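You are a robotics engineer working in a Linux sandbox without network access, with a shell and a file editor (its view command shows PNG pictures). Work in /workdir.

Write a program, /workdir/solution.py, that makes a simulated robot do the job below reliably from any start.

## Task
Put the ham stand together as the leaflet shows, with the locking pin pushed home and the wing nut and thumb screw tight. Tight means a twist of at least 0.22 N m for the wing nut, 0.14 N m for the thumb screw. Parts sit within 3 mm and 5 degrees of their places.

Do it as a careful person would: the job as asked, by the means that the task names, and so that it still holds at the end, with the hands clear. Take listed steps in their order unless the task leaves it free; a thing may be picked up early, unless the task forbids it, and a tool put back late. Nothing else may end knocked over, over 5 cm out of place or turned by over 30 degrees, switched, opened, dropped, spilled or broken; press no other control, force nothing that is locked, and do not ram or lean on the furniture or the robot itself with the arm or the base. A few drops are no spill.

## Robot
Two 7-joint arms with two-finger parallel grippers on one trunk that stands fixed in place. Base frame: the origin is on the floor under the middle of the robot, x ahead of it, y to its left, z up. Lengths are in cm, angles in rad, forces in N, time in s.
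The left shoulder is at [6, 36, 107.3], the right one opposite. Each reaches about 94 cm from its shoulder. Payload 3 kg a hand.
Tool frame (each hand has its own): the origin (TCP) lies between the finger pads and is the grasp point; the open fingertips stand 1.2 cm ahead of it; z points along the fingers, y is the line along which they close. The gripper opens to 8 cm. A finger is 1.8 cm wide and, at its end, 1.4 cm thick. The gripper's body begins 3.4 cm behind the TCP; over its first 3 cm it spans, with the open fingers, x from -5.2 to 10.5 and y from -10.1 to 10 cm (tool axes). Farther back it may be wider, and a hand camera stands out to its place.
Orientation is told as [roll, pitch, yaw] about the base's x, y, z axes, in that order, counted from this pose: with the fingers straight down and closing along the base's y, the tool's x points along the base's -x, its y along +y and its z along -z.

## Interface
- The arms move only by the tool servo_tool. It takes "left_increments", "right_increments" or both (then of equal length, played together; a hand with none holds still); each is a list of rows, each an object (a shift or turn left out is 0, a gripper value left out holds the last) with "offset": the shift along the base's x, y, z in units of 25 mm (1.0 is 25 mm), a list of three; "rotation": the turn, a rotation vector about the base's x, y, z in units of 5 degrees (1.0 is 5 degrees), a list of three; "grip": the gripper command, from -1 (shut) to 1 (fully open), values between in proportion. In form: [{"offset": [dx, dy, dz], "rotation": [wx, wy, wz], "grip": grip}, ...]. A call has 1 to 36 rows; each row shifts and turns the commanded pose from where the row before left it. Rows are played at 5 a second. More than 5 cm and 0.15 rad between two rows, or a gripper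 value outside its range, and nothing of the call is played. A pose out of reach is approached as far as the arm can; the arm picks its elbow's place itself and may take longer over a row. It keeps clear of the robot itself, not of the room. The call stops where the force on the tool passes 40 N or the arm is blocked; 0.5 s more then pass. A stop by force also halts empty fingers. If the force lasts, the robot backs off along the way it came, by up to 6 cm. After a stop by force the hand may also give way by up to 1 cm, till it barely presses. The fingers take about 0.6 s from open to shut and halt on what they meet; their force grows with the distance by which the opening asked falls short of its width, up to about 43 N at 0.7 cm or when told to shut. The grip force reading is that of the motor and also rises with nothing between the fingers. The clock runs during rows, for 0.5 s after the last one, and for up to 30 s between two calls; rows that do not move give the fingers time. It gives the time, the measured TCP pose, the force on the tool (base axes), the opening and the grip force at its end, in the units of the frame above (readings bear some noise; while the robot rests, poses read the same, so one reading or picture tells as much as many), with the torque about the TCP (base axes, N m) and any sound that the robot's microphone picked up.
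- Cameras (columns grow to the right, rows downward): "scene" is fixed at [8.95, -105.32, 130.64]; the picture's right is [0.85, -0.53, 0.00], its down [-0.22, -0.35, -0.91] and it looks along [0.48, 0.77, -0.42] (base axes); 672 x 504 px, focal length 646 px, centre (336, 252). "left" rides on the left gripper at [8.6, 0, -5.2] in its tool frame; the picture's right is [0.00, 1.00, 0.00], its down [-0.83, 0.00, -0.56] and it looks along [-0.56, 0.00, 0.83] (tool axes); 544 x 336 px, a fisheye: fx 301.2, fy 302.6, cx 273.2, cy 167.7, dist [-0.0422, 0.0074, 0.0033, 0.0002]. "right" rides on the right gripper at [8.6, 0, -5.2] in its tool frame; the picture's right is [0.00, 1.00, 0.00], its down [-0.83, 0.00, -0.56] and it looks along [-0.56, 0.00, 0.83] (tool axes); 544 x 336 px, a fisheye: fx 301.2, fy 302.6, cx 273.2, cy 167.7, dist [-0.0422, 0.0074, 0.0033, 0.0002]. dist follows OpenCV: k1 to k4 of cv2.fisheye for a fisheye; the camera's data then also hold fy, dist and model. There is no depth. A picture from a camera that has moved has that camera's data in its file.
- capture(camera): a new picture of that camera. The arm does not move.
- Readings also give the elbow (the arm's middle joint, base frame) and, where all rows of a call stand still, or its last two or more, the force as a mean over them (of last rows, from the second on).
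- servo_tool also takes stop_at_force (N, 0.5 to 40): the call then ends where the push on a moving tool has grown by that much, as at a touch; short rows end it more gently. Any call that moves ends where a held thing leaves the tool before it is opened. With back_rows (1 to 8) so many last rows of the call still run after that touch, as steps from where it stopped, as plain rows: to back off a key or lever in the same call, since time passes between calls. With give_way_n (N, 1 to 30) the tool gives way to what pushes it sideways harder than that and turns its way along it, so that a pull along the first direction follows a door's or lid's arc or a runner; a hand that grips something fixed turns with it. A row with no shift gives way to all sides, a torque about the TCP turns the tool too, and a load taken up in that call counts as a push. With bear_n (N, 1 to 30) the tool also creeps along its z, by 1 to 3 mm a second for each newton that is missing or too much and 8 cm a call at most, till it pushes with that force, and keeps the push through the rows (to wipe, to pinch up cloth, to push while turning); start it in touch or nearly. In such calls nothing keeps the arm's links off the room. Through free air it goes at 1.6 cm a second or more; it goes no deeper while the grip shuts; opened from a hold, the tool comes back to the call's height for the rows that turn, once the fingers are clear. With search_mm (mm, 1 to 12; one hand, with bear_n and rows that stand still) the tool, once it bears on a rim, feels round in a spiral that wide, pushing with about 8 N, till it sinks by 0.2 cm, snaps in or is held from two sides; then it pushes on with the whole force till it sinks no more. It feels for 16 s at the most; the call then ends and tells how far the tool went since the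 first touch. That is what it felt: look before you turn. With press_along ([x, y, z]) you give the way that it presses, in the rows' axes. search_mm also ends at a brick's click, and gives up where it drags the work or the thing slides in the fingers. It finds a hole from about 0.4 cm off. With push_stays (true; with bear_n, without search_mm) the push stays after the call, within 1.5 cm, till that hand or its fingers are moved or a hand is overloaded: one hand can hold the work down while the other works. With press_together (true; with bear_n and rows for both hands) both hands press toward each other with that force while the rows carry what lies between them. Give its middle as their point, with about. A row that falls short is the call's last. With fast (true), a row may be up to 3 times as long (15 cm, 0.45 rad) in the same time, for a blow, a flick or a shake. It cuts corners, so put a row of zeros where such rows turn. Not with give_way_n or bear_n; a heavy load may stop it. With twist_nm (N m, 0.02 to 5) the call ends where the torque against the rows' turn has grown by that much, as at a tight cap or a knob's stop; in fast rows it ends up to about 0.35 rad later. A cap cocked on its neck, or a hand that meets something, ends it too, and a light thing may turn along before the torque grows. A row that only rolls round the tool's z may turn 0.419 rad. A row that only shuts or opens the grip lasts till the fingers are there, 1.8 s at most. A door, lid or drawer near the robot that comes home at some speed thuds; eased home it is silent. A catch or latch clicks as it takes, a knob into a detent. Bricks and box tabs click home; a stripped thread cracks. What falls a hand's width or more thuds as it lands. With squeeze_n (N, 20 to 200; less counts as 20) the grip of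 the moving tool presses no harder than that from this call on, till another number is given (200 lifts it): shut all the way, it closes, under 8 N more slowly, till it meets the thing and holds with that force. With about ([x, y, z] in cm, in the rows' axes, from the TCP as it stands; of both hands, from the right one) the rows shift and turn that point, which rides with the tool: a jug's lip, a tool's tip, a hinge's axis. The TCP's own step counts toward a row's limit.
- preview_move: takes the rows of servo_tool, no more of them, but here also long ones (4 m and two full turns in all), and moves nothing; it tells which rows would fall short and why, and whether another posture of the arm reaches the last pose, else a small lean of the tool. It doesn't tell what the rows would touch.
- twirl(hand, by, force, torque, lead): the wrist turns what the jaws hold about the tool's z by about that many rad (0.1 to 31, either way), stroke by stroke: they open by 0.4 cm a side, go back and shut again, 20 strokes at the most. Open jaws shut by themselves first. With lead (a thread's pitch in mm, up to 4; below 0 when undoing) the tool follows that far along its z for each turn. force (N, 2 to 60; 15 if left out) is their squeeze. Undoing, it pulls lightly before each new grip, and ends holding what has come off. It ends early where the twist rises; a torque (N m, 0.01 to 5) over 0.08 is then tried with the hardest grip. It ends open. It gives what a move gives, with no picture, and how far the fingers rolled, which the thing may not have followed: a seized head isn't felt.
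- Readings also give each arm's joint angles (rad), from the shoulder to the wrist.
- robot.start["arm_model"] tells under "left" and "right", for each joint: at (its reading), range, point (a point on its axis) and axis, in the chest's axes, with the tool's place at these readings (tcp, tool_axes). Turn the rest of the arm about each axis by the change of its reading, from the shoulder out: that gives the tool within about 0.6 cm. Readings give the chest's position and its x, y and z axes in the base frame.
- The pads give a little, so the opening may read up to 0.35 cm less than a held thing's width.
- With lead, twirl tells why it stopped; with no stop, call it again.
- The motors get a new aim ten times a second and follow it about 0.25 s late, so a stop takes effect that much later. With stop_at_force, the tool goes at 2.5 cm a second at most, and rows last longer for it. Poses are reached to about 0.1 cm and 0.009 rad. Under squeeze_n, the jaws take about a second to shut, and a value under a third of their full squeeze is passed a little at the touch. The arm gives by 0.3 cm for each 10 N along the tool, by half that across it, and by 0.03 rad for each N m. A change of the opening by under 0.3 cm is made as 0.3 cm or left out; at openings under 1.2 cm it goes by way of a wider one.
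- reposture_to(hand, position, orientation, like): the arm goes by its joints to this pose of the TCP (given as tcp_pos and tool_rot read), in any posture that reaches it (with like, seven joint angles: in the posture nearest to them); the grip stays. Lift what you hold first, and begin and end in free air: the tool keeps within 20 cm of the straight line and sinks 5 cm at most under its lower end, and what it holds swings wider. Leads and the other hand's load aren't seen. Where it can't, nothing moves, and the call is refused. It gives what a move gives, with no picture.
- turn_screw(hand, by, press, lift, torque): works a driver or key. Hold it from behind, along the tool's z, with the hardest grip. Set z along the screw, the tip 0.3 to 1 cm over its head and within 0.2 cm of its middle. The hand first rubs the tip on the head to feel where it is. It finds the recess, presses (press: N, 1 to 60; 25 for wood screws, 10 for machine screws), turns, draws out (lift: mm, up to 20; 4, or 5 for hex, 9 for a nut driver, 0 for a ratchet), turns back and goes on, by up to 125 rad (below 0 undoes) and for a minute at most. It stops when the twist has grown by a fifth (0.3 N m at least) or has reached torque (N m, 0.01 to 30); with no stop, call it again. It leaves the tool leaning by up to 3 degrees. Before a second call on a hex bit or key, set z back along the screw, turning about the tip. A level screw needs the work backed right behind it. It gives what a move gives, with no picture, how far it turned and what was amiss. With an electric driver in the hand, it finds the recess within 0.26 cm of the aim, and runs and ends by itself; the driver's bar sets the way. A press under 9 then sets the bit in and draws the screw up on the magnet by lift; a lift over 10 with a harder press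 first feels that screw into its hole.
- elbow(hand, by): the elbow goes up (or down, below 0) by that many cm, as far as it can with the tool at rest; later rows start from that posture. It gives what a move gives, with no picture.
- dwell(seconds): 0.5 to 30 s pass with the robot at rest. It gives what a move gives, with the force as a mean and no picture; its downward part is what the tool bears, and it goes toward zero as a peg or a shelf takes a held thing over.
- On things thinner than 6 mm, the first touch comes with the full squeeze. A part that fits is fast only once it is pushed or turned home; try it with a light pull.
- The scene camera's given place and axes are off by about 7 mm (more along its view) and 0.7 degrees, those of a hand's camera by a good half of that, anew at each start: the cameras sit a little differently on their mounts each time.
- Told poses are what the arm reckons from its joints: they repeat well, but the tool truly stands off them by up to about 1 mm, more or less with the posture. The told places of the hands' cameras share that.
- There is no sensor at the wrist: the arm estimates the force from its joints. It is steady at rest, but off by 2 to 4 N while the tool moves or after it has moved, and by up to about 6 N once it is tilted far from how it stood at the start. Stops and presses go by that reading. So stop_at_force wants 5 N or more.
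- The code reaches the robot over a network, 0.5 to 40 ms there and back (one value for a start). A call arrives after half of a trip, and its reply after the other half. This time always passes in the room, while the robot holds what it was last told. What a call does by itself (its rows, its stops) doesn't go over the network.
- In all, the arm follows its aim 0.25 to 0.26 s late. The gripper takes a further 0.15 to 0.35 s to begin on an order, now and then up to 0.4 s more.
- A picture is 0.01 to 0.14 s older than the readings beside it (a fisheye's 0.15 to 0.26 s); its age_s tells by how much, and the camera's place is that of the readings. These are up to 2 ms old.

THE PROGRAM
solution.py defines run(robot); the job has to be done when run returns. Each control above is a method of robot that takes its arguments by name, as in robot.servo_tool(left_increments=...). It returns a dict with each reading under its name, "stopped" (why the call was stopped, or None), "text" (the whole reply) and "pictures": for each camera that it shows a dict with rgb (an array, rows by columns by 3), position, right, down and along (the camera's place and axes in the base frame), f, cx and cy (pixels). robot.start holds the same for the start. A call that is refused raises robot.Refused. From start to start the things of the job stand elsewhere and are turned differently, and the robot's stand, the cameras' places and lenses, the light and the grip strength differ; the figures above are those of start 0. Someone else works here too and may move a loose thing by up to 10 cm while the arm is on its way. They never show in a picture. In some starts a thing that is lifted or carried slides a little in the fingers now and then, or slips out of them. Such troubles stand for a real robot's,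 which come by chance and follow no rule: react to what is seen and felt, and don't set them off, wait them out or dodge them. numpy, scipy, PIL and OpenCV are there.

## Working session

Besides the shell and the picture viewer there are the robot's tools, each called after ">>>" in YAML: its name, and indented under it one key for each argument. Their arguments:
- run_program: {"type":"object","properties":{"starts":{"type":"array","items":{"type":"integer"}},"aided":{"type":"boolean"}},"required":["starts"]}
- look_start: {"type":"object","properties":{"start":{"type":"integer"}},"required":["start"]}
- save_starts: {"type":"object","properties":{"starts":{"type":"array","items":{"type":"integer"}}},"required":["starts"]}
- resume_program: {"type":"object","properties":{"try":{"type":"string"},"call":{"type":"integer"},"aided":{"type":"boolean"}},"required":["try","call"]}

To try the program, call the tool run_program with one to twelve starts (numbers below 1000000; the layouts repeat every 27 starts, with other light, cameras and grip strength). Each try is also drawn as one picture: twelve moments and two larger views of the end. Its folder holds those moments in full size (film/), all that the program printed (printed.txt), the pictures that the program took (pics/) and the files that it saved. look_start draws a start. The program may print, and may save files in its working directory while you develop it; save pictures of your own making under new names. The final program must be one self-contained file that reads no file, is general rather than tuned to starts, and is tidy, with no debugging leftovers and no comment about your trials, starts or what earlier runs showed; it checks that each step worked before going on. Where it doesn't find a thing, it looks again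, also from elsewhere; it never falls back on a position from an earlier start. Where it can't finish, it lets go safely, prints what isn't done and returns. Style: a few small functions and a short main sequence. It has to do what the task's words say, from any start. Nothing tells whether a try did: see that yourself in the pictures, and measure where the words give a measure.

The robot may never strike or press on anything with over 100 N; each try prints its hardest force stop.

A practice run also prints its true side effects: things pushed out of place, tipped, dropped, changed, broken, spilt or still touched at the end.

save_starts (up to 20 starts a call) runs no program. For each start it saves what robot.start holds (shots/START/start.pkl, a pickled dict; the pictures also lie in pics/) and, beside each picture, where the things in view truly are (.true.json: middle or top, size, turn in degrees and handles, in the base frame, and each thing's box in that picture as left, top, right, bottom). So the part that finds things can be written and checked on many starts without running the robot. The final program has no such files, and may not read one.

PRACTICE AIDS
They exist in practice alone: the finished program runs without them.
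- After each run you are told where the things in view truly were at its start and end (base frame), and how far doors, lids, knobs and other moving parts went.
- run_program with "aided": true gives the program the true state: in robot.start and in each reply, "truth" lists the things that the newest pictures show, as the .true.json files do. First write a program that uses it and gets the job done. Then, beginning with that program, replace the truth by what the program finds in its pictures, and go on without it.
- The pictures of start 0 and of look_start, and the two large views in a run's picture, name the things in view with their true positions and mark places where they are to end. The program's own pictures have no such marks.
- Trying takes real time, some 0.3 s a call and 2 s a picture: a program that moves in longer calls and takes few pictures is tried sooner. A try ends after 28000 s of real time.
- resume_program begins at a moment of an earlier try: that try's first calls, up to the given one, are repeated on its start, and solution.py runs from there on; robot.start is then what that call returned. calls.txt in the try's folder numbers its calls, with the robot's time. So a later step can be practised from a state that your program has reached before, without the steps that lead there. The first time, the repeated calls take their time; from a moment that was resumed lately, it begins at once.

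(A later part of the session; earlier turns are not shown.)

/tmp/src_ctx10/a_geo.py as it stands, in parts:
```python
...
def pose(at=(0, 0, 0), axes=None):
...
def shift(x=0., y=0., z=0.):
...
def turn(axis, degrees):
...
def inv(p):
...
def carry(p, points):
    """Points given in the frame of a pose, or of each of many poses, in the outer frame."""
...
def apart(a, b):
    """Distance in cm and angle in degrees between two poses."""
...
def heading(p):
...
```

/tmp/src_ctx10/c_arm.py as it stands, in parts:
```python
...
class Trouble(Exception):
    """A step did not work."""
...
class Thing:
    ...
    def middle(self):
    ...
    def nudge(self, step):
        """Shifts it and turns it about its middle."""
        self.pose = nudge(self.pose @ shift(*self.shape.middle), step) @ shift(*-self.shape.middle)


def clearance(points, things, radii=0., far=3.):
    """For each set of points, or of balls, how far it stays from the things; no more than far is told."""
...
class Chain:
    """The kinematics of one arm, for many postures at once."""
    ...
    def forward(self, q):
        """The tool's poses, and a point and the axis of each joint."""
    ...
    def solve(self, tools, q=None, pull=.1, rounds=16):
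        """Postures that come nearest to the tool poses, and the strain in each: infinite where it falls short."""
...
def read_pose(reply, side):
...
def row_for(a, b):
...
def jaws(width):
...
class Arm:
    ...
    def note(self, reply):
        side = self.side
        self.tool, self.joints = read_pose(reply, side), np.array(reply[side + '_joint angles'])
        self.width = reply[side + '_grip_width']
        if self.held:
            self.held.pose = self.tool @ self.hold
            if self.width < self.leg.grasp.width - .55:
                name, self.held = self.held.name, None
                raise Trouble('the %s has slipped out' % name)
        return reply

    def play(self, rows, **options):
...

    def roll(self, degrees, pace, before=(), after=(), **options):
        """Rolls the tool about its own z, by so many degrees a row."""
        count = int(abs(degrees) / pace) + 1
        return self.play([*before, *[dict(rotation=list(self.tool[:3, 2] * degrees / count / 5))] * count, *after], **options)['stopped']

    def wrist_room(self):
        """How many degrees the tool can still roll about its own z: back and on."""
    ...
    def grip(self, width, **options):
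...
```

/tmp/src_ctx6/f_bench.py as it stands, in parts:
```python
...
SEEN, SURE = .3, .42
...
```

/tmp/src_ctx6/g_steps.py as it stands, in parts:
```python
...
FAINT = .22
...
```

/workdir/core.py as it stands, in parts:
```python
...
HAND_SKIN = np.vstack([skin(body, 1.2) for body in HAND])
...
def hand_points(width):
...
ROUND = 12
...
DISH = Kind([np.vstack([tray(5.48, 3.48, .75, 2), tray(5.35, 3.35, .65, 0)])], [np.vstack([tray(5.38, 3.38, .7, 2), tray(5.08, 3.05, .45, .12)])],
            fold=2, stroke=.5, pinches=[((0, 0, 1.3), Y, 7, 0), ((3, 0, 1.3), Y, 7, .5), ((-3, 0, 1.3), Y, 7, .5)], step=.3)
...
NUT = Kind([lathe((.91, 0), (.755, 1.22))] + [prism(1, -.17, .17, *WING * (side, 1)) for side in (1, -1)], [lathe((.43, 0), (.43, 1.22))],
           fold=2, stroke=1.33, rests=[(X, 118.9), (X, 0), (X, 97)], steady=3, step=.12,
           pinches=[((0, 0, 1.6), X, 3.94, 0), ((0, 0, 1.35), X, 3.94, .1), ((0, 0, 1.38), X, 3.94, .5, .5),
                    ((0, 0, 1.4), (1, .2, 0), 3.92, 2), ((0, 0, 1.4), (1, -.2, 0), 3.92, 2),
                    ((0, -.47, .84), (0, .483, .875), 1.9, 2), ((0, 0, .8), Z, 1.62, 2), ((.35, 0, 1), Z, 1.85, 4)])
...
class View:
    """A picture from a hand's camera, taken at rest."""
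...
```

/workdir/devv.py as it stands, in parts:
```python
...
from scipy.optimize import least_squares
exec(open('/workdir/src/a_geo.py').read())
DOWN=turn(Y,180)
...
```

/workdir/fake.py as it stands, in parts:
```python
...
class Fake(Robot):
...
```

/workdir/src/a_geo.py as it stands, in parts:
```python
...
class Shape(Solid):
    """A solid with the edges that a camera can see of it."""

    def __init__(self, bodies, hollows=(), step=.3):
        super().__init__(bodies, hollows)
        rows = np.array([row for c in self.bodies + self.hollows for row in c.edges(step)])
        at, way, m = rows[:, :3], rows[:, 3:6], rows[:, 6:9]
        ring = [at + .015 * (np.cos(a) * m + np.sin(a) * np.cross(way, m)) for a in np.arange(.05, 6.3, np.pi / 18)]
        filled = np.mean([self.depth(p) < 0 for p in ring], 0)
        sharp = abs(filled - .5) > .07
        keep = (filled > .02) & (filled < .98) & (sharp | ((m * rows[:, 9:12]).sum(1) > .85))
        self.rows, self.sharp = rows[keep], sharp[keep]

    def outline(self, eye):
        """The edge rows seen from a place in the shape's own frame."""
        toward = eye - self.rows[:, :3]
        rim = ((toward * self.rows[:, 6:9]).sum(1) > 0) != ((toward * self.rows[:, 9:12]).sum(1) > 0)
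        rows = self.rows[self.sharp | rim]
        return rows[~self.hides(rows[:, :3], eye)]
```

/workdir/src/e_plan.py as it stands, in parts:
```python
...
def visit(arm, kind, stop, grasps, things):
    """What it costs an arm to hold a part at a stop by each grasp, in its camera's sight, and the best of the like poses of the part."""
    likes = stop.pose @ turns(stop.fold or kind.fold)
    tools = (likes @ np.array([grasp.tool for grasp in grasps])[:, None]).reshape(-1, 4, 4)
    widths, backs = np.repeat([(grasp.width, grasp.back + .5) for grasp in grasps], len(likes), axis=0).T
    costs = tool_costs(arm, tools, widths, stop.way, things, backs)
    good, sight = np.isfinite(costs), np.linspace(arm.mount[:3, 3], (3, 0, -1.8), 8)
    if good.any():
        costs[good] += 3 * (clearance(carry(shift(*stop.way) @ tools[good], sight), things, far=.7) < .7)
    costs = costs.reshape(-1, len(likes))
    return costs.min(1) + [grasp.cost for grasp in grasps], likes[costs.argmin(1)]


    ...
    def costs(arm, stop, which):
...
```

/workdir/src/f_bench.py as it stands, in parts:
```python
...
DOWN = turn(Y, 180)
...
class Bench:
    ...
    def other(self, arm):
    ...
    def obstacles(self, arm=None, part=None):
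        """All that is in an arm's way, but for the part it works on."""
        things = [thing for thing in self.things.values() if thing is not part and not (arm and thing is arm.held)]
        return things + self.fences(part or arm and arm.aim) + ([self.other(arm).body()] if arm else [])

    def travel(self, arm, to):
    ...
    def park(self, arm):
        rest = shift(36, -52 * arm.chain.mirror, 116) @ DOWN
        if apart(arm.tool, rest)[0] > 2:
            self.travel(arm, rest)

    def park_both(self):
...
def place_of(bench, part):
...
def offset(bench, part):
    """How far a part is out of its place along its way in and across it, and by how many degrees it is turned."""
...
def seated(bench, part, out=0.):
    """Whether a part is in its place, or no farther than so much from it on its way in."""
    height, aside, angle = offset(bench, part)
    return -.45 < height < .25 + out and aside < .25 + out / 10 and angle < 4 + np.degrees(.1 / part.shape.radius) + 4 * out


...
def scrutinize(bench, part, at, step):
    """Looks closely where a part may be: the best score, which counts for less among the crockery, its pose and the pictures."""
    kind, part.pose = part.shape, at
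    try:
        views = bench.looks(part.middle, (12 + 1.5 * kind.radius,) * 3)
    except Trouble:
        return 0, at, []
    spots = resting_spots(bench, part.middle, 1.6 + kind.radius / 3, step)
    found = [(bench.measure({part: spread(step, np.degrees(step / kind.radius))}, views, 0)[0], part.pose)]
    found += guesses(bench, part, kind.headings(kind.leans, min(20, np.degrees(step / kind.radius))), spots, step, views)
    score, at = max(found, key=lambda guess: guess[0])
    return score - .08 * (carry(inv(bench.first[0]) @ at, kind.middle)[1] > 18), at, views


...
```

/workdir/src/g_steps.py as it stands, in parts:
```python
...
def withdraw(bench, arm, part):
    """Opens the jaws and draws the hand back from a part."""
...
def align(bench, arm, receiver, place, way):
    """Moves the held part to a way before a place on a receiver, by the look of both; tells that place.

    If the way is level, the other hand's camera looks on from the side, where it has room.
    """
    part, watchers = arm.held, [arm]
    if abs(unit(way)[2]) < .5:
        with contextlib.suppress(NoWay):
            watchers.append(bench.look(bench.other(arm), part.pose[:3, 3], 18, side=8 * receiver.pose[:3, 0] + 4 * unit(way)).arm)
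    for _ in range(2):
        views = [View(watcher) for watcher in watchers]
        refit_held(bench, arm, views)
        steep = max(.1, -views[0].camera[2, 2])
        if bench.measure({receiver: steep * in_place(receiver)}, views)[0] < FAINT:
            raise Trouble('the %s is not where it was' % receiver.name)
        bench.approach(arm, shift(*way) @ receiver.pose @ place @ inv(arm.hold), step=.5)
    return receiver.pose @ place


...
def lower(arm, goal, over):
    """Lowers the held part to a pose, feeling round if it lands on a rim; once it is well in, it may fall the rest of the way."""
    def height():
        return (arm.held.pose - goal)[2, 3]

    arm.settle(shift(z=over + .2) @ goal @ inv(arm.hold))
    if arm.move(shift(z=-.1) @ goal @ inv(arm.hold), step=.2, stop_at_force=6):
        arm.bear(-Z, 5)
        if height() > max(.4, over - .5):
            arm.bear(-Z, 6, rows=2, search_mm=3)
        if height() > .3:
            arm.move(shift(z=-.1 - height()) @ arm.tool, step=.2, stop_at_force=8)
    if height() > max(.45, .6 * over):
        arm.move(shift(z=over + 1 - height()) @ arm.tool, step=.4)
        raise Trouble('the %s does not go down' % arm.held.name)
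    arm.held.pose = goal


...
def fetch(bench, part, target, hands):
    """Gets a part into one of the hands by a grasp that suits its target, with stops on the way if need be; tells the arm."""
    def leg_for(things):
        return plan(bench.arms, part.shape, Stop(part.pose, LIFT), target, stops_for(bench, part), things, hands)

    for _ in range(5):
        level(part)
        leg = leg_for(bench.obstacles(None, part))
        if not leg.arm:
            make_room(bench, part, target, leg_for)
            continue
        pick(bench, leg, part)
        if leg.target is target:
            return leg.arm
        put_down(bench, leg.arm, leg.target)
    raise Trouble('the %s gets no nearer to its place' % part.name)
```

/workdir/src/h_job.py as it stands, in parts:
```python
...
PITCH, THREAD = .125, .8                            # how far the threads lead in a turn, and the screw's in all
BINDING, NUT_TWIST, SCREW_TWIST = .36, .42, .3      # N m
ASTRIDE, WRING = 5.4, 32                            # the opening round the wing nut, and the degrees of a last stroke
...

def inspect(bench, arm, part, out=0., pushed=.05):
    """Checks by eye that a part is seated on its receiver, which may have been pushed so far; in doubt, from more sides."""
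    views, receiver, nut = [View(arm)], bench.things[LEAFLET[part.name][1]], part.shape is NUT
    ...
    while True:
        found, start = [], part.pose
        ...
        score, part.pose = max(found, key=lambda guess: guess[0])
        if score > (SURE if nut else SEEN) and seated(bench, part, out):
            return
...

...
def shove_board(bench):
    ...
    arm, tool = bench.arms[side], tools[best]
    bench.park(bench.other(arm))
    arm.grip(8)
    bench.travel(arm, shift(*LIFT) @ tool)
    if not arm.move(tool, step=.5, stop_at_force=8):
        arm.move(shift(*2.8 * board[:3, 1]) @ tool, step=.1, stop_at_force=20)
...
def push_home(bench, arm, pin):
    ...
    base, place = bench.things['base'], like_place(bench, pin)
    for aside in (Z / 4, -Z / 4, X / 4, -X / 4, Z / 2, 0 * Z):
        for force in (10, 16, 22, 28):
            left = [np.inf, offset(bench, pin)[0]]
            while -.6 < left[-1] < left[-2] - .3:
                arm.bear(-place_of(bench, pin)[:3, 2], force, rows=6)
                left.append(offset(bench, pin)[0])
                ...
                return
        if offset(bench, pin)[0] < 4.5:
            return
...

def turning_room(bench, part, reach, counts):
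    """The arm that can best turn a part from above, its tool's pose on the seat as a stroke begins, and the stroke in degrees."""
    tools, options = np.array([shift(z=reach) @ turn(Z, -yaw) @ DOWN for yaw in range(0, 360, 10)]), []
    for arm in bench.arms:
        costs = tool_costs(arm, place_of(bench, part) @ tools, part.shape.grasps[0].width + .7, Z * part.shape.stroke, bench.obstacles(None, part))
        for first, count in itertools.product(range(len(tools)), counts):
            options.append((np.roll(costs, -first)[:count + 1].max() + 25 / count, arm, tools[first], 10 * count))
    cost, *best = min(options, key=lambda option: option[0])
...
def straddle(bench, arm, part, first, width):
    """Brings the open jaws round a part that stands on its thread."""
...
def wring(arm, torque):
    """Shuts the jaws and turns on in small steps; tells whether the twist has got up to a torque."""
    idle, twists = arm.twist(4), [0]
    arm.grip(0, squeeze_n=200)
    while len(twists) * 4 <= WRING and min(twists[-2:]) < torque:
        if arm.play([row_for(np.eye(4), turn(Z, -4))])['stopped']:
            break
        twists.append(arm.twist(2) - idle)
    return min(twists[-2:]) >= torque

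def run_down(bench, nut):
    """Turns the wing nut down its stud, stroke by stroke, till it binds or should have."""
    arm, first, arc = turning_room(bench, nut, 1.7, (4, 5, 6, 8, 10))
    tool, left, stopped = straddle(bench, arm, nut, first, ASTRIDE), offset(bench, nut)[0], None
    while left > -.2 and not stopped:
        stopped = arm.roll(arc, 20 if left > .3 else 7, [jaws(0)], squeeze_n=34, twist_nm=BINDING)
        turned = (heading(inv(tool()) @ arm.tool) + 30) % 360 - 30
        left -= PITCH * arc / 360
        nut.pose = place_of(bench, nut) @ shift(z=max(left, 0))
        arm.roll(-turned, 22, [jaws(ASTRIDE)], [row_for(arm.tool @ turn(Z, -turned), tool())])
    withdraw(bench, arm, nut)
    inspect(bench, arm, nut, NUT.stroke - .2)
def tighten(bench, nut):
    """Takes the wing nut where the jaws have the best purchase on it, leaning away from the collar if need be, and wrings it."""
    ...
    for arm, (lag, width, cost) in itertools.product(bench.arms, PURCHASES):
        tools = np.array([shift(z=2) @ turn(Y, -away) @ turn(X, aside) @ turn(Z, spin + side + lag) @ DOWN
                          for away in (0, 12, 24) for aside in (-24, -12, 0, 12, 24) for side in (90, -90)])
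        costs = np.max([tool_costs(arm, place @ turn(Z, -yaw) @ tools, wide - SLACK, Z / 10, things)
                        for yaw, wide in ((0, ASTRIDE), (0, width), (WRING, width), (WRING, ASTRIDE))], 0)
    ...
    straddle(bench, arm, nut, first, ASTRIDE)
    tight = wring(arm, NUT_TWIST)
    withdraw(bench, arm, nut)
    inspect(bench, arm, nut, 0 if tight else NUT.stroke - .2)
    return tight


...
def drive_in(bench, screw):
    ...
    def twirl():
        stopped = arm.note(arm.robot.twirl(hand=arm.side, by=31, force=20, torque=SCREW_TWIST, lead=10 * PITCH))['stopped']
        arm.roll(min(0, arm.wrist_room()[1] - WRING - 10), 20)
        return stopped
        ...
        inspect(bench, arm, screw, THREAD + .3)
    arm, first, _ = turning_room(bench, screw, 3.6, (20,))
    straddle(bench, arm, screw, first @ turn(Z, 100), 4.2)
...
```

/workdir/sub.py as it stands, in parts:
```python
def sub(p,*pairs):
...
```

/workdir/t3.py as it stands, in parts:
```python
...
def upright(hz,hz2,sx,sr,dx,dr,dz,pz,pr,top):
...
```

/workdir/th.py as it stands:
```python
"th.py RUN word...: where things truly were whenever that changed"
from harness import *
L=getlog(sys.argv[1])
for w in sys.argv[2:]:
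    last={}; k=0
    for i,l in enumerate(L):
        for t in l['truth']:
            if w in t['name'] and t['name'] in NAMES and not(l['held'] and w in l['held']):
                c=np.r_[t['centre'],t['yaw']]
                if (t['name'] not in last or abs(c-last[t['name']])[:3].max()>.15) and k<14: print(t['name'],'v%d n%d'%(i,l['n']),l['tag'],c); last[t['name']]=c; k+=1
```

```bash
cd /workdir; rm -rf /tmp/src_ctx11; cp -r src /tmp/src_ctx11; cat x10.py | cut -c1-220; cat > /tmp/p.py <<'E'
from sub import sub
sub('a_geo.py',('''    """A solid with the edges that a camera can see of it."""
''','''    """A solid with the edges that a camera can see of it."""
    fold = 1
'''))
sub('c_arm.py',('''        """Shifts it and turns it about its middle."""
''','''        """Shifts it and turns it about its middle; an upright round part keeps its heading."""
        step = step * (1, 1, 1, 1, 1, self.shape.fold != ROUND or abs(self.pose[2, 2]) < .95)
'''),
('''        self.tool, self.joints = read_pose(reply, side), np.array(reply[side + '_joint angles'])
        self.width = reply[side + '_grip_width']
''','''        self.tool, self.width = read_pose(reply, side), reply[side + '_grip_width']
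        self.joints = np.array(reply[side + '_joint angles'])
        self.swung = abs(self.joints[2])
        if self.swung > np.pi / 2:      # the same posture, told with the upper arm not rolled over
            self.joints[:3] = self.joints[:3] * (1, -1, 1) - np.pi * np.sign(self.joints[:3]) * (1, 0, 1)
'''),
('''    def roll(self, degrees, pace, before=(), after=(), **options):
        """Rolls the tool about its own z, by so many degrees a row."""
        count = int(abs(degrees) / pace) + 1
        return self.play([*before, *[dict(rotation=list(self.tool[:3, 2] * degrees / count / 5))] * count, *after], **options)['stopped']
''','''    def roll(self, degrees, before=(), after=(), **options):
        """Turns the tool clockwise about the upright."""
        count = int(abs(degrees) / 8) + 1
        return self.play([*before, *[row_for(np.eye(4), turn(Z, -degrees / count))] * count, *after], **options)['stopped']
'''))
sub('e_plan.py',('''    if good.any():
        costs[good] += 3 *''','''    for width in set(widths[good]):
        these = good & (widths == width)
        costs[these] += np.where(clearance(carry(tools[these], hand_points(width - .25)[len(HAND_SKIN):]), things, far=.1) < -.08, np.inf, 0)
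    if good.any():
        costs[good] += 3 *'''))
sub('f_bench.py',('''        things = [thing for thing in self.things.values() if thing is not part and not (arm and thing is arm.held)]
''','''        things = [thing for thing in (self.known | self.things).values() if thing is not part and not (arm and thing is arm.held)]
'''),
('''        rest = shift(36, -52 * arm.chain.mirror, 116) @ DOWN
        if apart(arm.tool, rest)[0] > 2:
            self.travel(arm, rest)
''','''        """Takes an arm out of the way, and there brings its elbow back up if it has swung out."""
        rest = shift(36, -52 * arm.chain.mirror, 116) @ DOWN
        if apart(arm.tool, rest)[0] > 2:
            self.travel(arm, rest)
        if arm.swung > .6 and not arm.held:
            with contextlib.suppress(arm.robot.Refused):
                like = arm.chain.solve(rest[None])[0][0]
                arm.note(arm.robot.reposture_to(hand=arm.side, position=list(rest[:3, 3]), orientation=[0, 0, 0], like=list(like)))
'''),
('''    return -.45 < height < .25 + out and aside''','''    height += (part.shape is DISH) * np.radians(angle) * 4
    return -.45 < height < .25 + out and aside'''),
('''1.6 + kind.radius / 3, step)''','''max(2.4, 1.1 * kind.radius), step)'''))
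sub('g_steps.py',('''    bench.park(bench.other(arm))
    part.pose = visit''','''    bench.park(bench.other(arm))
    if arm.swung > 1:
        bench.park(arm)
    part.pose = visit'''),
('''    for _ in range(2):
        views = [View(watcher) for watcher in watchers]
''','''    for least in (FAINT, 0):
        views = [View(watcher) for watcher in watchers]
'''),('views)[0] < FAINT:','views)[0] < least:'),
('max(.4, over - .5)','max(.15, over - .5)'))
sub('h_job.py',('pushed=.05','pushed=.08'),
('if score > (SURE if nut else SEEN) and','if score > (SURE + .04 - .04 * len(views) if nut else SEEN) and'),
('''    for aside in (Z / 4, -Z / 4, X / 4, -X / 4, Z / 2, 0 * Z):
        for force in (10, 16, 22, 28):
            left = [np.inf, offset(bench, pin)[0]]
            while -.6 < left[-1] < left[-2] - .3:
''','''    for most, aside in itertools.product((19, 24), (Z / 4, X / 4, -X / 4, -Z / 4, 0 * Z)):
        for force in (10, 15, 19, 24, 28):
            left = [np.inf, offset(bench, pin)[0]]
            while -.6 < left[-1] < left[-2] - .25 and (force <= most or left[-1] < 4.2):
'''),('if offset(bench, pin)[0] < 4.5:','if offset(bench, pin)[0] < 4.2:'),
('''def turning_room(bench, part, reach, counts):''','''def turning_room(bench, part, reach, leans, counts):'''),
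('''    tools, options = np.array([shift(z=reach) @ turn(Z, -yaw) @ DOWN for yaw in range(0, 360, 10)]), []
    for arm in bench.arms:
''','''    options = []
    for arm, lean in itertools.product(bench.arms, leans):
        tools = np.array([shift(z=reach) @ turn(Z, -yaw) @ turn(Y, lean) @ DOWN for yaw in range(0, 360, 10)])
'''),('.max() + 25 / count, arm','.max() + 25 / count + abs(lean) / 4, arm'),
('''    arm.grip(0, squeeze_n=200)
    while len(twists) * 4 <= WRING and min(twists[-2:]) < torque:
        if arm.play([row_for(np.eye(4), turn(Z, -4))])['stopped']:
            break
''','''    arm.grip(0, squeeze_n=200)
    while arm.width > 1 and len(twists) * 4 <= WRING and min(twists[-2:]) < torque and not arm.roll(4):
'''),
('''    arm, first, arc = turning_room(bench, nut, 1.7, (4, 5, 6, 8, 10))
    tool, left, stopped = straddle(bench, arm, nut, first, ASTRIDE), offset(bench, nut)[0], None
    while left > -.2 and not stopped:
        stopped = arm.roll(arc, 20 if left > .3 else 7, [jaws(0)], squeeze_n=34, twist_nm=BINDING)
        turned = (heading(inv(tool()) @ arm.tool) + 30) % 360 - 30
        left -= PITCH * arc / 360
        nut.pose = place_of(bench, nut) @ shift(z=max(left, 0))
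        arm.roll(-turned, 22, [jaws(ASTRIDE)], [row_for(arm.tool @ turn(Z, -turned), tool())])
''','''    arm, first, arc = turning_room(bench, nut, 1.7, (0, 10, -10), (6, 8, 10))
    tool, left, stopped = straddle(bench, arm, nut, first, ASTRIDE), offset(bench, nut)[0], ''
    while left > -.2 and (not stopped or 'left the tool' in stopped):
        stopped = arm.roll(arc, [jaws(0)], squeeze_n=34, twist_nm=BINDING)
        turned = heading(tool() @ inv(arm.tool))
        left -= PITCH * max(turned, 20) / 360
        nut.pose = place_of(bench, nut) @ shift(z=max(left, 0))
        arm.roll(-turned, [jaws(ASTRIDE)], [row_for(nudge(arm.tool, np.r_[0 * Z, np.radians(turned) * Z]), tool())])
'''),
('''        tools = np.array([shift(z=2) @ turn(Y, -away) @ turn(X, aside) @ turn(Z, spin + side + lag) @ DOWN
                          for away in (0, 12, 24) for aside in (-24, -12, 0, 12, 24) for side in (90, -90)])
''','''        tools = np.array([shift(z=1) @ turn(Z, spin + side + lag) @ turn(Y, lean) @ turn(X, cant) @ DOWN @ shift(z=-.7)
                          for side in (90, -90) for lean in range(-30, 31, 10) for cant in (-12, 0, 12)])
'''),
('''    tight = wring(arm, NUT_TWIST)
    withdraw(bench, arm, nut)
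    inspect(bench, arm, nut, 0 if tight else NUT.stroke - .2)
''','''    tight = wring(arm, NUT_TWIST)
    arm.grip(ASTRIDE)
    withdraw(bench, arm, nut)
    inspect(bench, arm, nut, .15 if tight else NUT.stroke - .2)
'''),
('''    run_down(bench, nut)
    if not any(tighten(bench, nut) for _ in range(6)):
        raise Trouble('the wing nut does not get tight')
''','''    for _ in range(5):
        run_down(bench, nut)
        if seated(bench, nut, .15) and (tighten(bench, nut) or tighten(bench, nut)):
            return
    raise Trouble('the wing nut does not get tight')
'''),
('arm.roll(min(0, arm.wrist_room()[1] - WRING - 10), 20)','arm.roll(min(0, arm.wrist_room()[1] - WRING - 10))'),
('turning_room(bench, screw, 3.6, (20,))','turning_room(bench, screw, 3.6, (0,), (20,))'))
E
PYTHONPATH=. python /tmp/p.py && python build.py; cat >> fake.py <<'E'
def _rep(s,hand,position,orientation,like):
    s.n+=1; s.reps=getattr(s,'reps',0)+1; T=s.ch[hand].forward(np.array([like]))[0][0]
    s.s.update({hand+'_tcp_pos':list(T[:3,3]),hand+'_tool_rot':list(Rotation.from_matrix((T@turn(Y,180))[:3,:3]).as_euler('xyz')),hand+'_joint angles':list(like)})
    return dict(s.s,stopped=None,text='')
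Fake.reposture_to=_rep
E
python - <<'E'
from fake import *
r=Fake(0)
for h in('left','right'):
    c=Chain(r.start,h); q=np.array([-1.78,.853,2.042,2.309,-.932,1.171,-2.41]); p=q.copy(); p[:3]=p[:3]*(1,-1,1)-np.pi*np.sign(p[:3])*(1,0,1)
    a,b=c.forward(np.array([q,p]))[0]; print(p.round(2),apart(a,b))
E
cat t15.py | cut -c1-200
```

```text
"which purchase for each heading of the nut"
from fake import *
import warnings; warnings.simplefilter('ignore')
class Stop_(Exception): pass
def strad(bench,arm,nut,first,w):
    spin=heading(inv(place_of(bench,nut))@nut.pose); y=first[:3,1]
    raise Stop_('%s%d/%d%.0s'%(arm.side[0],round((np.degrees(np.arctan2(y[1],y[0]))-spin+20)%180-20),round(np.degrees(np.arccos(min(1,-first[2,2])))),first[2,3]))
core.straddle=strad
for s in map(int,sys.argv[1:]):
    robot=Fake(s); b=Bench(robot); seed(b,s); b.fences()
    p=base_path(b)
    if p: b.things['base'].pose=p[-1]
    for n in list(LEAFLET)[:9]: b.things[n].pose=place_of(b,b.things[n])
    nut=b.things['wing nut']; out=[]; t=time.time()
    for spin in range(0,180,15):
        nut.pose=place_of(b,nut)@turn(Z,spin)
        try: tighten(b,nut)
        except Exception as e: out.append(str(e)[:14])
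    print(s,'%.1fs'%((time.time()-t)/12),' '.join(out))
[ 1.36 -0.85 -1.1   2.31 -0.93  1.17 -2.41] (np.float64(0.013234187577630056), np.float64(0.0027944062662172285))
[ 1.36 -0.85 -1.1   2.31 -0.93  1.17 -2.41] (np.float64(0.010748687374356289), np.float64(0.005669384207132987))
"offline: the whole job on the kinematic stand-in.  t15.py all|fir,sec LAYOUTS ; env FAR, NOISE"
from fake import *
import contextlib,warnings; warnings.simplefilter('ignore')
core.rough_fit=lambda*a:0
core.FAR=float(os.environ.get('FAR',core.FAR)); NOISE=int(os.environ.get('NOISE',1))
def wrap(name,pre=None,post=None):
    f=getattr(core,name)
    def g(*a,**k):
        if pre: pre(*a,**k)
        r=f(*a,**k)
        return post and post(r,*a,**k) or r
    setattr(core,name,g)
def say(t): CUR['txt']+=t
tilt=lambda arm:np.degrees(np.arccos(-arm.tool[2,2].clip(-1,1)))
wrap('seize',lambda bench,arm,part,grasp:setattr(arm.robot,'want',grasp.width))
wrap('pick',lambda bench,leg,part:say(leg.arm.side[0]+('[%s]'%part.name[:3] if part.name!=CUR['name'] else '')),lambda r,bench,leg,part:say('%.0f%s'%(tilt(leg.arm),'(%.0f)'%leg.cost if leg.cost>7 else
wrap('slide_base',lambda *a:say(' SLIDE'))
wrap('brace',None,lambda r,b,arm,k:say('H%.0f%s'%(tilt(arm),'p'*(arm.width<.1))))
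wrap('turning_room',None,lambda r,*a:say('T%s%d'%(r[0].side[0],r[2])))
Fake.twirl=lambda s,**k:dict(s.s,stopped='twist',text='twist')
def _ins(r,b,arm,p,*a,**k):
    if p.shape is NUT and CUR['strokes']: p.pose=place_of(b,p)@turn(Z,CUR['spin'])
wrap('inspect',None,_ins)
wrap('wring',lambda arm,t:say('W%s%.0f'%(arm.side[0],tilt(arm))))
def bear(arm,way,n,**k):
    if arm.held and arm.held.shape is NUT: arm.move(shift(z=-.7)@arm.tool)
    if arm.held and arm.held.shape is PIN: arm.move(shift(*way*offset(CUR['bench'],arm.held)[0])@arm.tool)
Arm.bear=bear
Arm.twist=lambda arm,n:1. if n==2 else 0
_roll=Arm.roll
def roll(arm,deg,*a,**k):
    _roll(arm,min(deg,10) if CUR["strokes"]>2 else deg,*a,**k); b=CUR['bench']; p=b.things[CUR['name']]; CUR['strokes']+=deg>0
    if CUR['strokes']>2 and deg>0: return 'torque'
Arm.roll=roll
for s in map(int,sys.argv[2:]):
    robot=Fake(s); bench=Bench(robot); t0=time.time(); CUR.update(txt='',s=s,bench=bench); seed(bench,s); bench.fences()
    rng=np.random.default_rng(s+100*NOISE)
    if NOISE:
        for t in bench.things.values(): t.nudge(rng.normal(size=6)*((.05,.05,.03,.005,.005,.01) if t.name in LEAFLET else (.05,.05,.02,0,0,.002)))
    for n in ['base']+list(LEAFLET):
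        CUR.update(name=n,strokes=0,spin=float(os.environ.get('SPIN',rng.uniform(0,180))))
        for attempt in range(2):
          try:
            if n=='base': base_path(bench) and core.slide_base(bench,base_path(bench))
            elif n[:3] in sys.argv[1] or sys.argv[1]=='all': 
                say(' '+n[:3]+':')
                if cornered(bench,bench.things[n]):
                    say('SHOVE'); shove_board(bench); B=bench.things['board']
                    for t in [B]+[bench.things[m] for m in bench.to_do() if bench.things[m].middle[2]>82]: t.pose=shift(2.2)@t.pose
                install(bench,n)
            break
          except Trouble as e:
            say('FAIL(%s@%s)'%(str(e)[:40],'/'.join(f.name for f in traceback.extract_tb(sys.exc_info()[2])[2:] if f.name not in 'g')))
            open('/tmp/fail_%d_%s.pkl'%(s,n[:3]),'wb').write(dumps((bench,robot.s))); let_go(bench)
            if 'no way to grasp' in str(e): break
        if n!='base' and n not in bench.done: bench.things[n].pose=place_of(bench,bench.things[n]); bench.done.append(n)
    for a in bench.arms: bench.park(a)
    print(s,'%.0fs'%(time.time()-t0),CUR['txt'],flush=True); LOG.clear()
```

```bash
cd /workdir; export OMP_NUM_THREADS=1; (timeout 500 python x10.py 0 4 12 22 23 > /tmp/o1 2>&1 &) ; timeout 550 python t15.py all 4 25 6 3 2 22 2>&1 | cut -c1-260; cat /tmp/o1
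```

```text
Traceback (most recent call last):
  File "/workdir/t15.py", line 50, in <module>
    install(bench,n)
    ~~~~~~~^^^^^^^^^
  File "/workdir/core.py", line 1743, in install
    STEPS.get(LEAFLET[name][0], stand_in)(bench, bench.things[name])
    ~~~~~~~~~~~~~~~~~~~~~~~~~~~~~~~~~~~~~^^^^^^^^^^^^^^^^^^^^^^^^^^^
  File "/workdir/core.py", line 1458, in stand_in
    arm, goal = offer(bench, part)
                ~~~~~^^^^^^^^^^^^^
  File "/workdir/core.py", line 1451, in offer
    arm = fetch(bench, part, target, hands or bench.arms)
  File "/workdir/core.py", line 1404, in fetch
    pick(bench, leg, part)
    ~~~~^^^^^^^^^^^^^^^^^^
  File "/workdir/t15.py", line 10, in g
    r=f(*a,**k)
  File "/workdir/core.py", line 1290, in pick
    take(bench, leg, part)
    ~~~~^^^^^^^^^^^^^^^^^^
  File "/workdir/core.py", line 1269, in take
    bench.park(bench.other(arm))
    ~~~~~~~~~~^^^^^^^^^^^^^^^^^^
  File "/workdir/core.py", line 994, in park
    arm.note(arm.robot.reposture_to(hand=arm.side, position=list(rest[:3, 3]), orientation=[0, 0, 0], like=list(like)))
             ~~~~~~~~~~~~~~~~~~~~~~^^^^^^^^^^^^^^^^^^^^^^^^^^^^^^^^^^^^^^^^^^^^^^^^^^^^^^^^^^^^^^^^^^^^^^^^^^^^^^^^^^^
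  File "/workdir/fake.py", line 34, in _rep
    s.n+=1; s.reps=getattr(s,'reps',0)+1; T=s.ch[hand].forward(np.array([like]))[0][0]
                   ~~~~~~~^^^^^^^^^^^^
  File "/workdir/harness.py", line 15, in __getattr__
    f=getattr(s.r,k)
              ^^^
  File "/workdir/harness.py", line 15, in __getattr__
    f=getattr(s.r,k)
              ^^^
  File "/workdir/harness.py", line 15, in __getattr__
    f=getattr(s.r,k)
              ^^^
RecursionError: maximum recursion depth exceeded
```

```bash
cd /workdir; export OMP_NUM_THREADS=1; sed -i "s/s.reps=getattr(s,'reps',0)+1; /CUR.__setitem__('txt',CUR.get('txt','')+'~'); /" fake.py; timeout 550 python t15.py all 4 25 6 3 2 22 2>&1 | tail -12 | cut -c1-260; cat /tmp/o1
```

```text
4 170s  SLIDE fir:l0 sec:l15 spi:l0 dis:l1 upr:l15 pin:r30H30 col:l15 was:r~1(12) win:l28(10)Tr80Wr10Wr10Tr80Wr10Wr10Tr80Wr10Wr10Tr80Wr10Wr10Tr80Wr10Wr10FAIL(the wing nut does not get tight@spin_on) win:Tr80Wr10Wr10Tr80Wr10Wr10Tr80Wr10Wr10Tr80Wr10Wr10Tr80Wr10W
25 140s  SLIDE fir:r0 sec:l30 spi:l1 dis:r0 upr:l45 pin:r30H45 col:r0 was:r1(12) win:r43(8)Tr60Wr0Wr0Tr60Wr0Wr0Tr60Wr0Wr0Tr60Wr0Wr0Tr60Wr0Wr0FAIL(the wing nut does not get tight@spin_on) win:Tr60Wr0Wr0Tr60Wr0Wr0Tr60Wr0Wr0Tr60Wr0Wr0Tr60Wr0Wr0FAIL(the wing nut d
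6 204s  fir:r30(9) sec:l0r15 spi:r1 dis:r15 upr:l31l15(8)l30 pin:l30(8)FAIL(the right hand has no room to hold the s@lock/brace)~ pin:r0l15FAIL(the right hand has no room to hold the s@lock/brace) col:l30 was:r0(12) win:l13l22Tr80Wr0Wr0Tr80Wr0Wr0Tr80Wr0Wr0Tr80
0 5.8s r57/16 l55/10 r55/10 r55/0 r42/0 r55/0 r42/0 l23/10 r16/10 r14/16 r12/23 l59/23
4 4.3s r57/16 r55/10 r55/10 r55/10 r42/10 r55/0 r42/0 r23/10 r16/10 r14/16 r12/23 r59/23
12 4.1s r42/12 r55/12 r55/0 r55/0 r42/0 r55/0 r42/0 r23/10 r16/10 r16/30 l12/23 r10/32
22 4.4s r57/16 r55/10 r55/10 r55/10 r42/10 r55/0 r42/0 r23/10 r16/10 r14/16 r12/23 r59/23
23 4.1s l42/12 l55/12 r55/0 r55/0 r42/0 r55/0 r42/0 l23/10 l23/20 r16/30 l12/23 r10/32
```

```bash
cd /workdir; export OMP_NUM_THREADS=1; cat > /tmp/p.py <<'E'
from sub import sub
sub('e_plan.py',('''        costs[these] += np.where(clearance(carry(tools[these], hand_points(width - .25)[len(HAND_SKIN):]), things, far=.1) < -.08, np.inf, 0)
''','''        shut = carry(tools[these], hand_points(width - .15)[len(HAND_SKIN):])
        costs[these] += np.where(clearance(shut, [thing for thing in things if thing.shape is not kind], far=.1) < -.08, np.inf, 0)
'''))
E
PYTHONPATH=. python /tmp/p.py && python build.py; sed -i "s/if CUR\['strokes'\]>2 and deg>0: return 'torque'/if CUR['strokes']>2 and deg>10: return 'torque'/" t15.py
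(timeout 560 python t15.py all 6 3 2 8 > /tmp/o1 2>&1 &) ; timeout 560 python t15.py all 4 25 22 14 2>&1 | tail -12 | cut -c1-260; cut -c1-260 /tmp/o1 | tail -12
```

```text
4 72s  SLIDE fir:l0 sec:l15 spi:l0 dis:l1 upr:l15 pin:r30H30 col:l15 was:r~1(12) win:l28(10)Tr80Wr10 thu:r1Tr200Wr0
25 61s  SLIDE fir:r0 sec:l30 spi:l1 dis:r0 upr:l45 pin:r30H45 col:r0 was:r1 win:r43(8)Tr60Wr0 thu:r0Tr200Wr0
22 71s  SLIDE fir:l0 sec:l15 spi:l0 dis:l1 upr:l15 pin:r30H30 col:l15 was:r0 win:l13l7Tr80~Wr10 thu:r0Tr200Wr0
14 67s  fir:r15 sec:r30 spi:r1 dis:r0 upr:l15 pin:l30H0 col:r~15 was:r0 win:r3(11)r22Tr80Wl10 thu:SHOVEr53Tr200Wr0
6 93s  fir:r30(9) sec:l0r15 spi:r1 dis:r15 upr:l31l15(8)l30 pin:l30(8)H0 col:l~30 was:r0 win:l13l22Tr80Wr0 thu:r0Tr200Wr0
3 74s  fir:r30(8) sec:r30(7)r0 spi:r1 dis:r0 upr:l44 pin:l30H0 col:r~15 was:r0 win:SHOVEr15(12)r7Tr80Wr32 thu:r1Tr200Wr0
2 74s  SLIDE fir:r15 sec:l30 spi:l1 dis:l1 upr:l15 pin:r30H30 col:l~30 was:r0 win:SHOVEr25(12)l22Tr80~Wr23 thu:r0Tr200Wr0
```

```bash
cd /workdir; export OMP_NUM_THREADS=1; tail -1 /tmp/o1 | cut -c1-260; cat solution.py; timeout 400 python smoke.py 0 2>&1 | tail -4 | cut -c1-200; cat build.py
```

```text
2 74s  SLIDE fir:r15 sec:l30 spi:l1 dis:l1 upr:l15 pin:r30H30 col:l~30 was:r0 win:SHOVEr25(12)l22Tr80~Wr23 thu:r0Tr200Wr0
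import sys; sys.path.insert(0,'/workdir')
from dv import *
core.ATTEMPTS=3
@go
def run(robot): core.run(robot)
438 The ham stand is together.
438 clock 0 real 55
import sys,glob
files=sorted(glob.glob('/workdir/src/*.py'))
src=''.join(open(f).read() for f in files)
open('/workdir/core.py','w').write(src)
if 'final' in sys.argv: open('/workdir/solution.py','w').write(src)
```

```bash
cd /workdir; export OMP_NUM_THREADS=1; pgrep -af t15; cut -c1-260 /tmp/o1 | tail -3; (timeout 500 python t15.py all 8 19 > /tmp/o1 2>&1 &) ; timeout 500 python t15.py all 21 24 2>&1 | tail -12 | cut -c1-260; sleep 20; cut -c1-260 /tmp/o1 | tail -12
```

```text
3 74s  fir:r30(8) sec:r30(7)r0 spi:r1 dis:r0 upr:l44 pin:l30H0 col:r~15 was:r0 win:SHOVEr15(12)r7Tr80Wr32 thu:r1Tr200Wr0
2 74s  SLIDE fir:r15 sec:l30 spi:l1 dis:l1 upr:l15 pin:r30H30 col:l~30 was:r0 win:SHOVEr25(12)l22Tr80~Wr23 thu:r0Tr200Wr0
8 69s  fir:r30(10) sec:l[upr]1l0r0 spi:r1 dis:r15 upr:l15 pin:l30(8)H0 col:r30 was:r0 win:l28(7)Tr80Wr10 thu:l23Tr200Wr0
21 56s  fir:l30(8) sec:l0r0 spi:r15 dis:l1 upr:l0 pin:l30H0 col:l~16 was:r0 win:l6(14)Tr80~Wl10 thu:r1Tr200Wr0
24 62s  fir:l0(8)r15 sec:r45(36)r30 spi:r0 dis:r14 upr:l0 pin:l30(7)H0 col:r15 was:r0 win:r1Tr80Wr10 thu:r15Tr200Wr0
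8 72s  fir:r30(10) sec:l[upr]1l0r0 spi:r1 dis:r15 upr:l15 pin:l30(8)H0 col:r30 was:r0 win:l28(7)Tr80Wr10 thu:l23Tr200Wr0
```

```bash
sleep 30; pgrep -af t15; cut -c1-300 /tmp/o1 | tail -2
```

```text
8 72s  fir:r30(10) sec:l[upr]1l0r0 spi:r1 dis:r15 upr:l15 pin:l30(8)H0 col:r30 was:r0 win:l28(7)Tr80Wr10 thu:l23Tr200Wr0
19 81s  SLIDE fir:l45(8) sec:l30(8)r0 spi:r15 dis:l0 upr:l7(11) pin:l30H0 col:l15 was:l0 win:l13(8)l22Tr80Wr0 thu:l15Tr200Wr0
```

>>> run_program:
  starts: [143,154,156,159]
  aided: true

```text
start 143: the program ran to its end; ended at 791 s after 281 calls; force stops 0; side effects: none; picture: runs/036_start143/film.png
truly, at the start (base frame, cm): ham stand base middle [71.8, -19.3, 83.5], turned -91.0 degrees; upright arm middle [76.5, 27.7, 92.4], turned 44.0 degrees; locking pin middle [60.7, 17.0, 83.2], turned -90.0 degrees; cradle block middle [76.4, 17.5, 83.6], turned -90.0 degrees; cradle block middle [76.4, 9.5, 83.6], turned -90.0 degrees; steel spike middle [69.5, 7.5, 82.9], turned -90.0 degrees; drip dish middle [58.7, 32.5, 82.4], turned -90.0 degrees; hoof collar middle [67.0, 26.5, 85.3], turned -90.0 degrees; brass washer middle [58.5, 11.2, 82.4], turned -90.0 degrees; wing nut middle [71.1, 19.5, 82.1], turned 176.0 degrees; thumb screw middle [55.6, -6.9, 81.1], turned 174.0 degrees; ham stand parts board middle [66.5, 22.0, 81.7], turned -90.0 degrees; coffee pot middle [64.0, 53.0, 90.0], turned -40.0 degrees; ball of churro dough middle [85.8, -29.7, 82.2], turned 180.0 degrees; ball of churro dough middle [93.0, -29.8, 82.3], turned -180.0 degrees; juice glass middle [90.0, -43.0, 83.3], turned 180.0 degrees
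truly, at the end (base frame, cm): ham stand base middle [71.8, -19.3, 83.5], turned -91.0 degrees; upright arm middle [76.5, 27.7, 92.4], turned 44.0 degrees; locking pin middle [60.7, 17.0, 83.2], turned -90.0 degrees; cradle block middle [76.4, 17.6, 83.6], turned -90.0 degrees; cradle block middle [66.9, -31.7, 84.3], turned -92.0 degrees; steel spike middle [69.5, 7.5, 82.9], turned -90.0 degrees; drip dish middle [58.7, 32.5, 82.4], turned -90.0 degrees; hoof collar middle [67.0, 26.5, 85.3], turned -90.0 degrees; brass washer middle [58.5, 11.2, 82.4], turned -90.0 degrees; wing nut middle [71.1, 19.5, 82.1], turned 176.0 degrees; thumb screw middle [55.6, -6.9, 81.1], turned 174.0 degrees; coffee pot middle [64.0, 53.0, 90.0], turned -40.0 degrees; leaflet middle [65.1, -63.1, 93.3], turned -97.0 degrees
truly, parts that move: churro maker crank turns from 0 (shut) to 360 (open) degrees: 0 at the start, 0 to 0 on the way, 0 at the end
126 Trouble: the hand met something on its way to the second block
176 Trouble: the hand met something on its way to the second block
228 Trouble: the hand met something on its way to the second block
278 Trouble: the hand met something on its way to the second block
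281 Not done: second block, spike, dish, upright, pin, collar, washer, wing nut, thumb screw
281 clock 791 real 832

start 154: the program ran to its end; ended at 1604 s after 708 calls; force stops 0; side effects: none; picture: runs/036_start154/film.png
truly, at the start (base frame, cm): ham stand base middle [76.6, -18.6, 83.5], turned -92.0 degrees; upright arm middle [85.0, 32.1, 92.4], turned -90.0 degrees; locking pin middle [70.7, 17.0, 83.2], turned -90.0 degrees; cradle block middle [86.4, 17.5, 83.6], turned -90.0 degrees; cradle block middle [86.4, 9.5, 83.6], turned -90.0 degrees; steel spike middle [79.5, 7.5, 82.9], turned -90.0 degrees; drip dish middle [68.7, 32.5, 82.4], turned -90.0 degrees; hoof collar middle [77.0, 26.5, 85.3], turned -90.0 degrees; brass washer middle [68.5, 11.2, 82.4], turned -90.0 degrees; wing nut middle [79.9, 12.8, 82.1], turned -14.0 degrees; thumb screw middle [73.0, 7.5, 82.5], turned -90.0 degrees; ham stand parts board middle [76.5, 22.0, 81.7], turned -90.0 degrees; coffee pot middle [74.0, 53.0, 90.0], turned -40.0 degrees; ball of churro dough middle [95.8, -29.7, 82.2], turned 180.0 degrees; leaflet middle [74.6, -63.3, 93.3], turned -93.0 degrees; ripe tomato middle [94.7, 13.0, 82.4], turned -150.0 degrees
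truly, at the end (base frame, cm): ham stand base middle [68.7, -18.1, 83.5], turned -85.0 degrees; upright arm middle [67.6, -7.0, 92.0], turned -85.0 degrees; locking pin middle [64.9, -4.8, 85.2], turned -85.0 degrees; cradle block middle [74.5, -30.0, 84.3], turned 95.0 degrees; cradle block middle [65.3, -30.9, 84.3], turned -85.0 degrees; steel spike middle [69.8, -30.5, 83.5], turned 65.0 degrees; drip dish middle [68.7, -18.0, 83.3], turned 95.0 degrees; hoof collar middle [67.5, -7.0, 104.9], turned -87.0 degrees; brass washer middle [67.4, -4.1, 101.7], turned 2.0 degrees; wing nut middle [67.3, -4.0, 103.0], turned -40.0 degrees; thumb screw middle [67.7, -10.1, 108.6], turned 32.0 degrees
708 The ham stand is together.
708 clock 1604 real 1814

start 156: the program ran to its end; ended at 1639 s after 717 calls; force stops 0; side effects: none; picture: runs/036_start156/film.png
truly, at the start (base frame, cm): ham stand base middle [71.0, -13.1, 83.5], turned -91.0 degrees; upright arm middle [76.7, 40.2, 92.4], turned -14.0 degrees; locking pin middle [65.7, 22.0, 83.2], turned -90.0 degrees; cradle block middle [81.4, 22.5, 83.6], turned -90.0 degrees; cradle block middle [81.4, 14.5, 83.6], turned -90.0 degrees; steel spike middle [74.5, 12.5, 82.9], turned -90.0 degrees; drip dish middle [63.7, 37.5, 82.4], turned -90.0 degrees; hoof collar middle [72.0, 31.6, 85.3], turned -90.0 degrees; brass washer middle [63.5, 16.3, 82.4], turned -90.0 degrees; wing nut middle [86.5, 32.8, 80.8], turned 85.0 degrees; thumb screw middle [68.0, 12.5, 82.5], turned -90.0 degrees; ham stand parts board middle [71.5, 27.0, 81.7], turned -90.0 degrees; coffee pot middle [69.0, 58.0, 90.0], turned -40.0 degrees
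truly, at the end (base frame, cm): ham stand base middle [71.0, -13.1, 83.5], turned -91.0 degrees; upright arm middle [71.2, -2.0, 92.0], turned -92.0 degrees; locking pin middle [68.7, 0.5, 85.2], turned -92.0 degrees; cradle block middle [75.4, -25.7, 84.3], turned 89.0 degrees; cradle block middle [66.2, -25.5, 84.3], turned -91.0 degrees; steel spike middle [70.8, -25.6, 83.5], turned 88.0 degrees; drip dish middle [71.0, -13.1, 83.3], turned 89.0 degrees; hoof collar middle [71.2, -2.0, 104.9], turned -91.0 degrees; brass washer middle [71.3, 1.0, 101.7], turned 27.0 degrees; wing nut middle [71.3, 1.0, 103.0], turned 110.0 degrees; thumb screw middle [71.1, -5.0, 108.6], turned -122.0 degrees; coffee pot middle [69.0, 58.0, 90.0], turned -40.0 degrees
530 Trouble: the wing nut is not in its place
717 The ham stand is together.
717 clock 1639 real 1882

start 159: the program ran to its end; ended at 1703 s after 714 calls; force stops 0; side effects: none; picture: runs/036_start159/film.png
truly, at the start (base frame, cm): ham stand base middle [61.7, -24.6, 83.5], turned -96.0 degrees; upright arm middle [75.5, 23.4, 92.4], turned 93.0 degrees; locking pin middle [60.7, 12.0, 83.2], turned -90.0 degrees; cradle block middle [76.4, 12.5, 83.6], turned -90.0 degrees; cradle block middle [76.4, 4.5, 83.6], turned -90.0 degrees; steel spike middle [53.0, -0.5, 82.3], turned -52.0 degrees; drip dish middle [58.7, 27.5, 82.4], turned -90.0 degrees; hoof collar middle [68.1, 21.3, 85.3], turned -87.0 degrees; brass washer middle [58.5, 6.2, 82.4], turned -90.0 degrees; wing nut middle [58.0, 17.5, 82.5], turned 0.0 degrees; thumb screw middle [63.0, 2.5, 82.5], turned -90.0 degrees; coffee pot middle [64.0, 48.0, 90.0], turned -40.0 degrees; ham stand parts board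 middle [66.5, 17.0, 81.7], turned -90.0 degrees; vitamin tablet middle [80.0, 49.0, 80.3], turned -155.0 degrees; vitamin tablet middle [80.0, 52.0, 80.3], turned -175.0 degrees; piece of stale bread middle [87.5, 43.2, 81.5], turned -146.0 degrees
truly, at the end (base frame, cm): ham stand base middle [61.7, -24.6, 83.5], turned -96.0 degrees; upright arm middle [69.5, 30.9, 92.4], turned 0.0 degrees; locking pin middle [60.7, 12.0, 83.2], turned -90.0 degrees; cradle block middle [65.0, -37.5, 84.3], turned 85.0 degrees; cradle block middle [55.9, -36.6, 84.3], turned -95.0 degrees; steel spike middle [60.4, -37.1, 83.5], turned -99.0 degrees; drip dish middle [31.5, 3.9, 1.0], turned 24.0 degrees; hoof collar middle [68.1, 21.3, 85.3], turned -87.0 degrees; brass washer middle [58.5, 6.2, 82.4], turned -90.0 degrees; wing nut middle [57.7, 15.6, 82.5], turned 25.0 degrees; thumb screw middle [63.0, 2.5, 82.5], turned -90.0 degrees; coffee pot middle [64.0, 48.0, 90.0], turned -40.0 degrees; leaflet middle [66.8, -70.4, 93.3], turned -80.0 degrees
truly, parts that move: tuesday lid of the morning pill box turns from 0 (shut) to 110 (open) degrees: -0 at the start, -0 to -0 on the way, -0 at the end; monday lid of the morning pill box turns from 0 (shut) to 110 (open) degrees: -0 at the start, -0 to -0 on the way, -0 at the end; churro maker crank turns from 0 (shut) to 360 (open) degrees: 0 at the start, 0 to 0 on the way, 0 at the end
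157 Trouble: the hand met something on its way to the second block
207 Trouble: the hand met something on its way to the second block
256 Trouble: the hand met something on its way to the second block
408 Trouble: the dish has slipped out
518 Trouble: the dish is not in sight
619 Trouble: the dish is not in sight
711 Trouble: the dish is not in sight
714 Not done: dish, upright, pin, collar, washer, wing nut, thumb screw
714 clock 1703 real 1674
```

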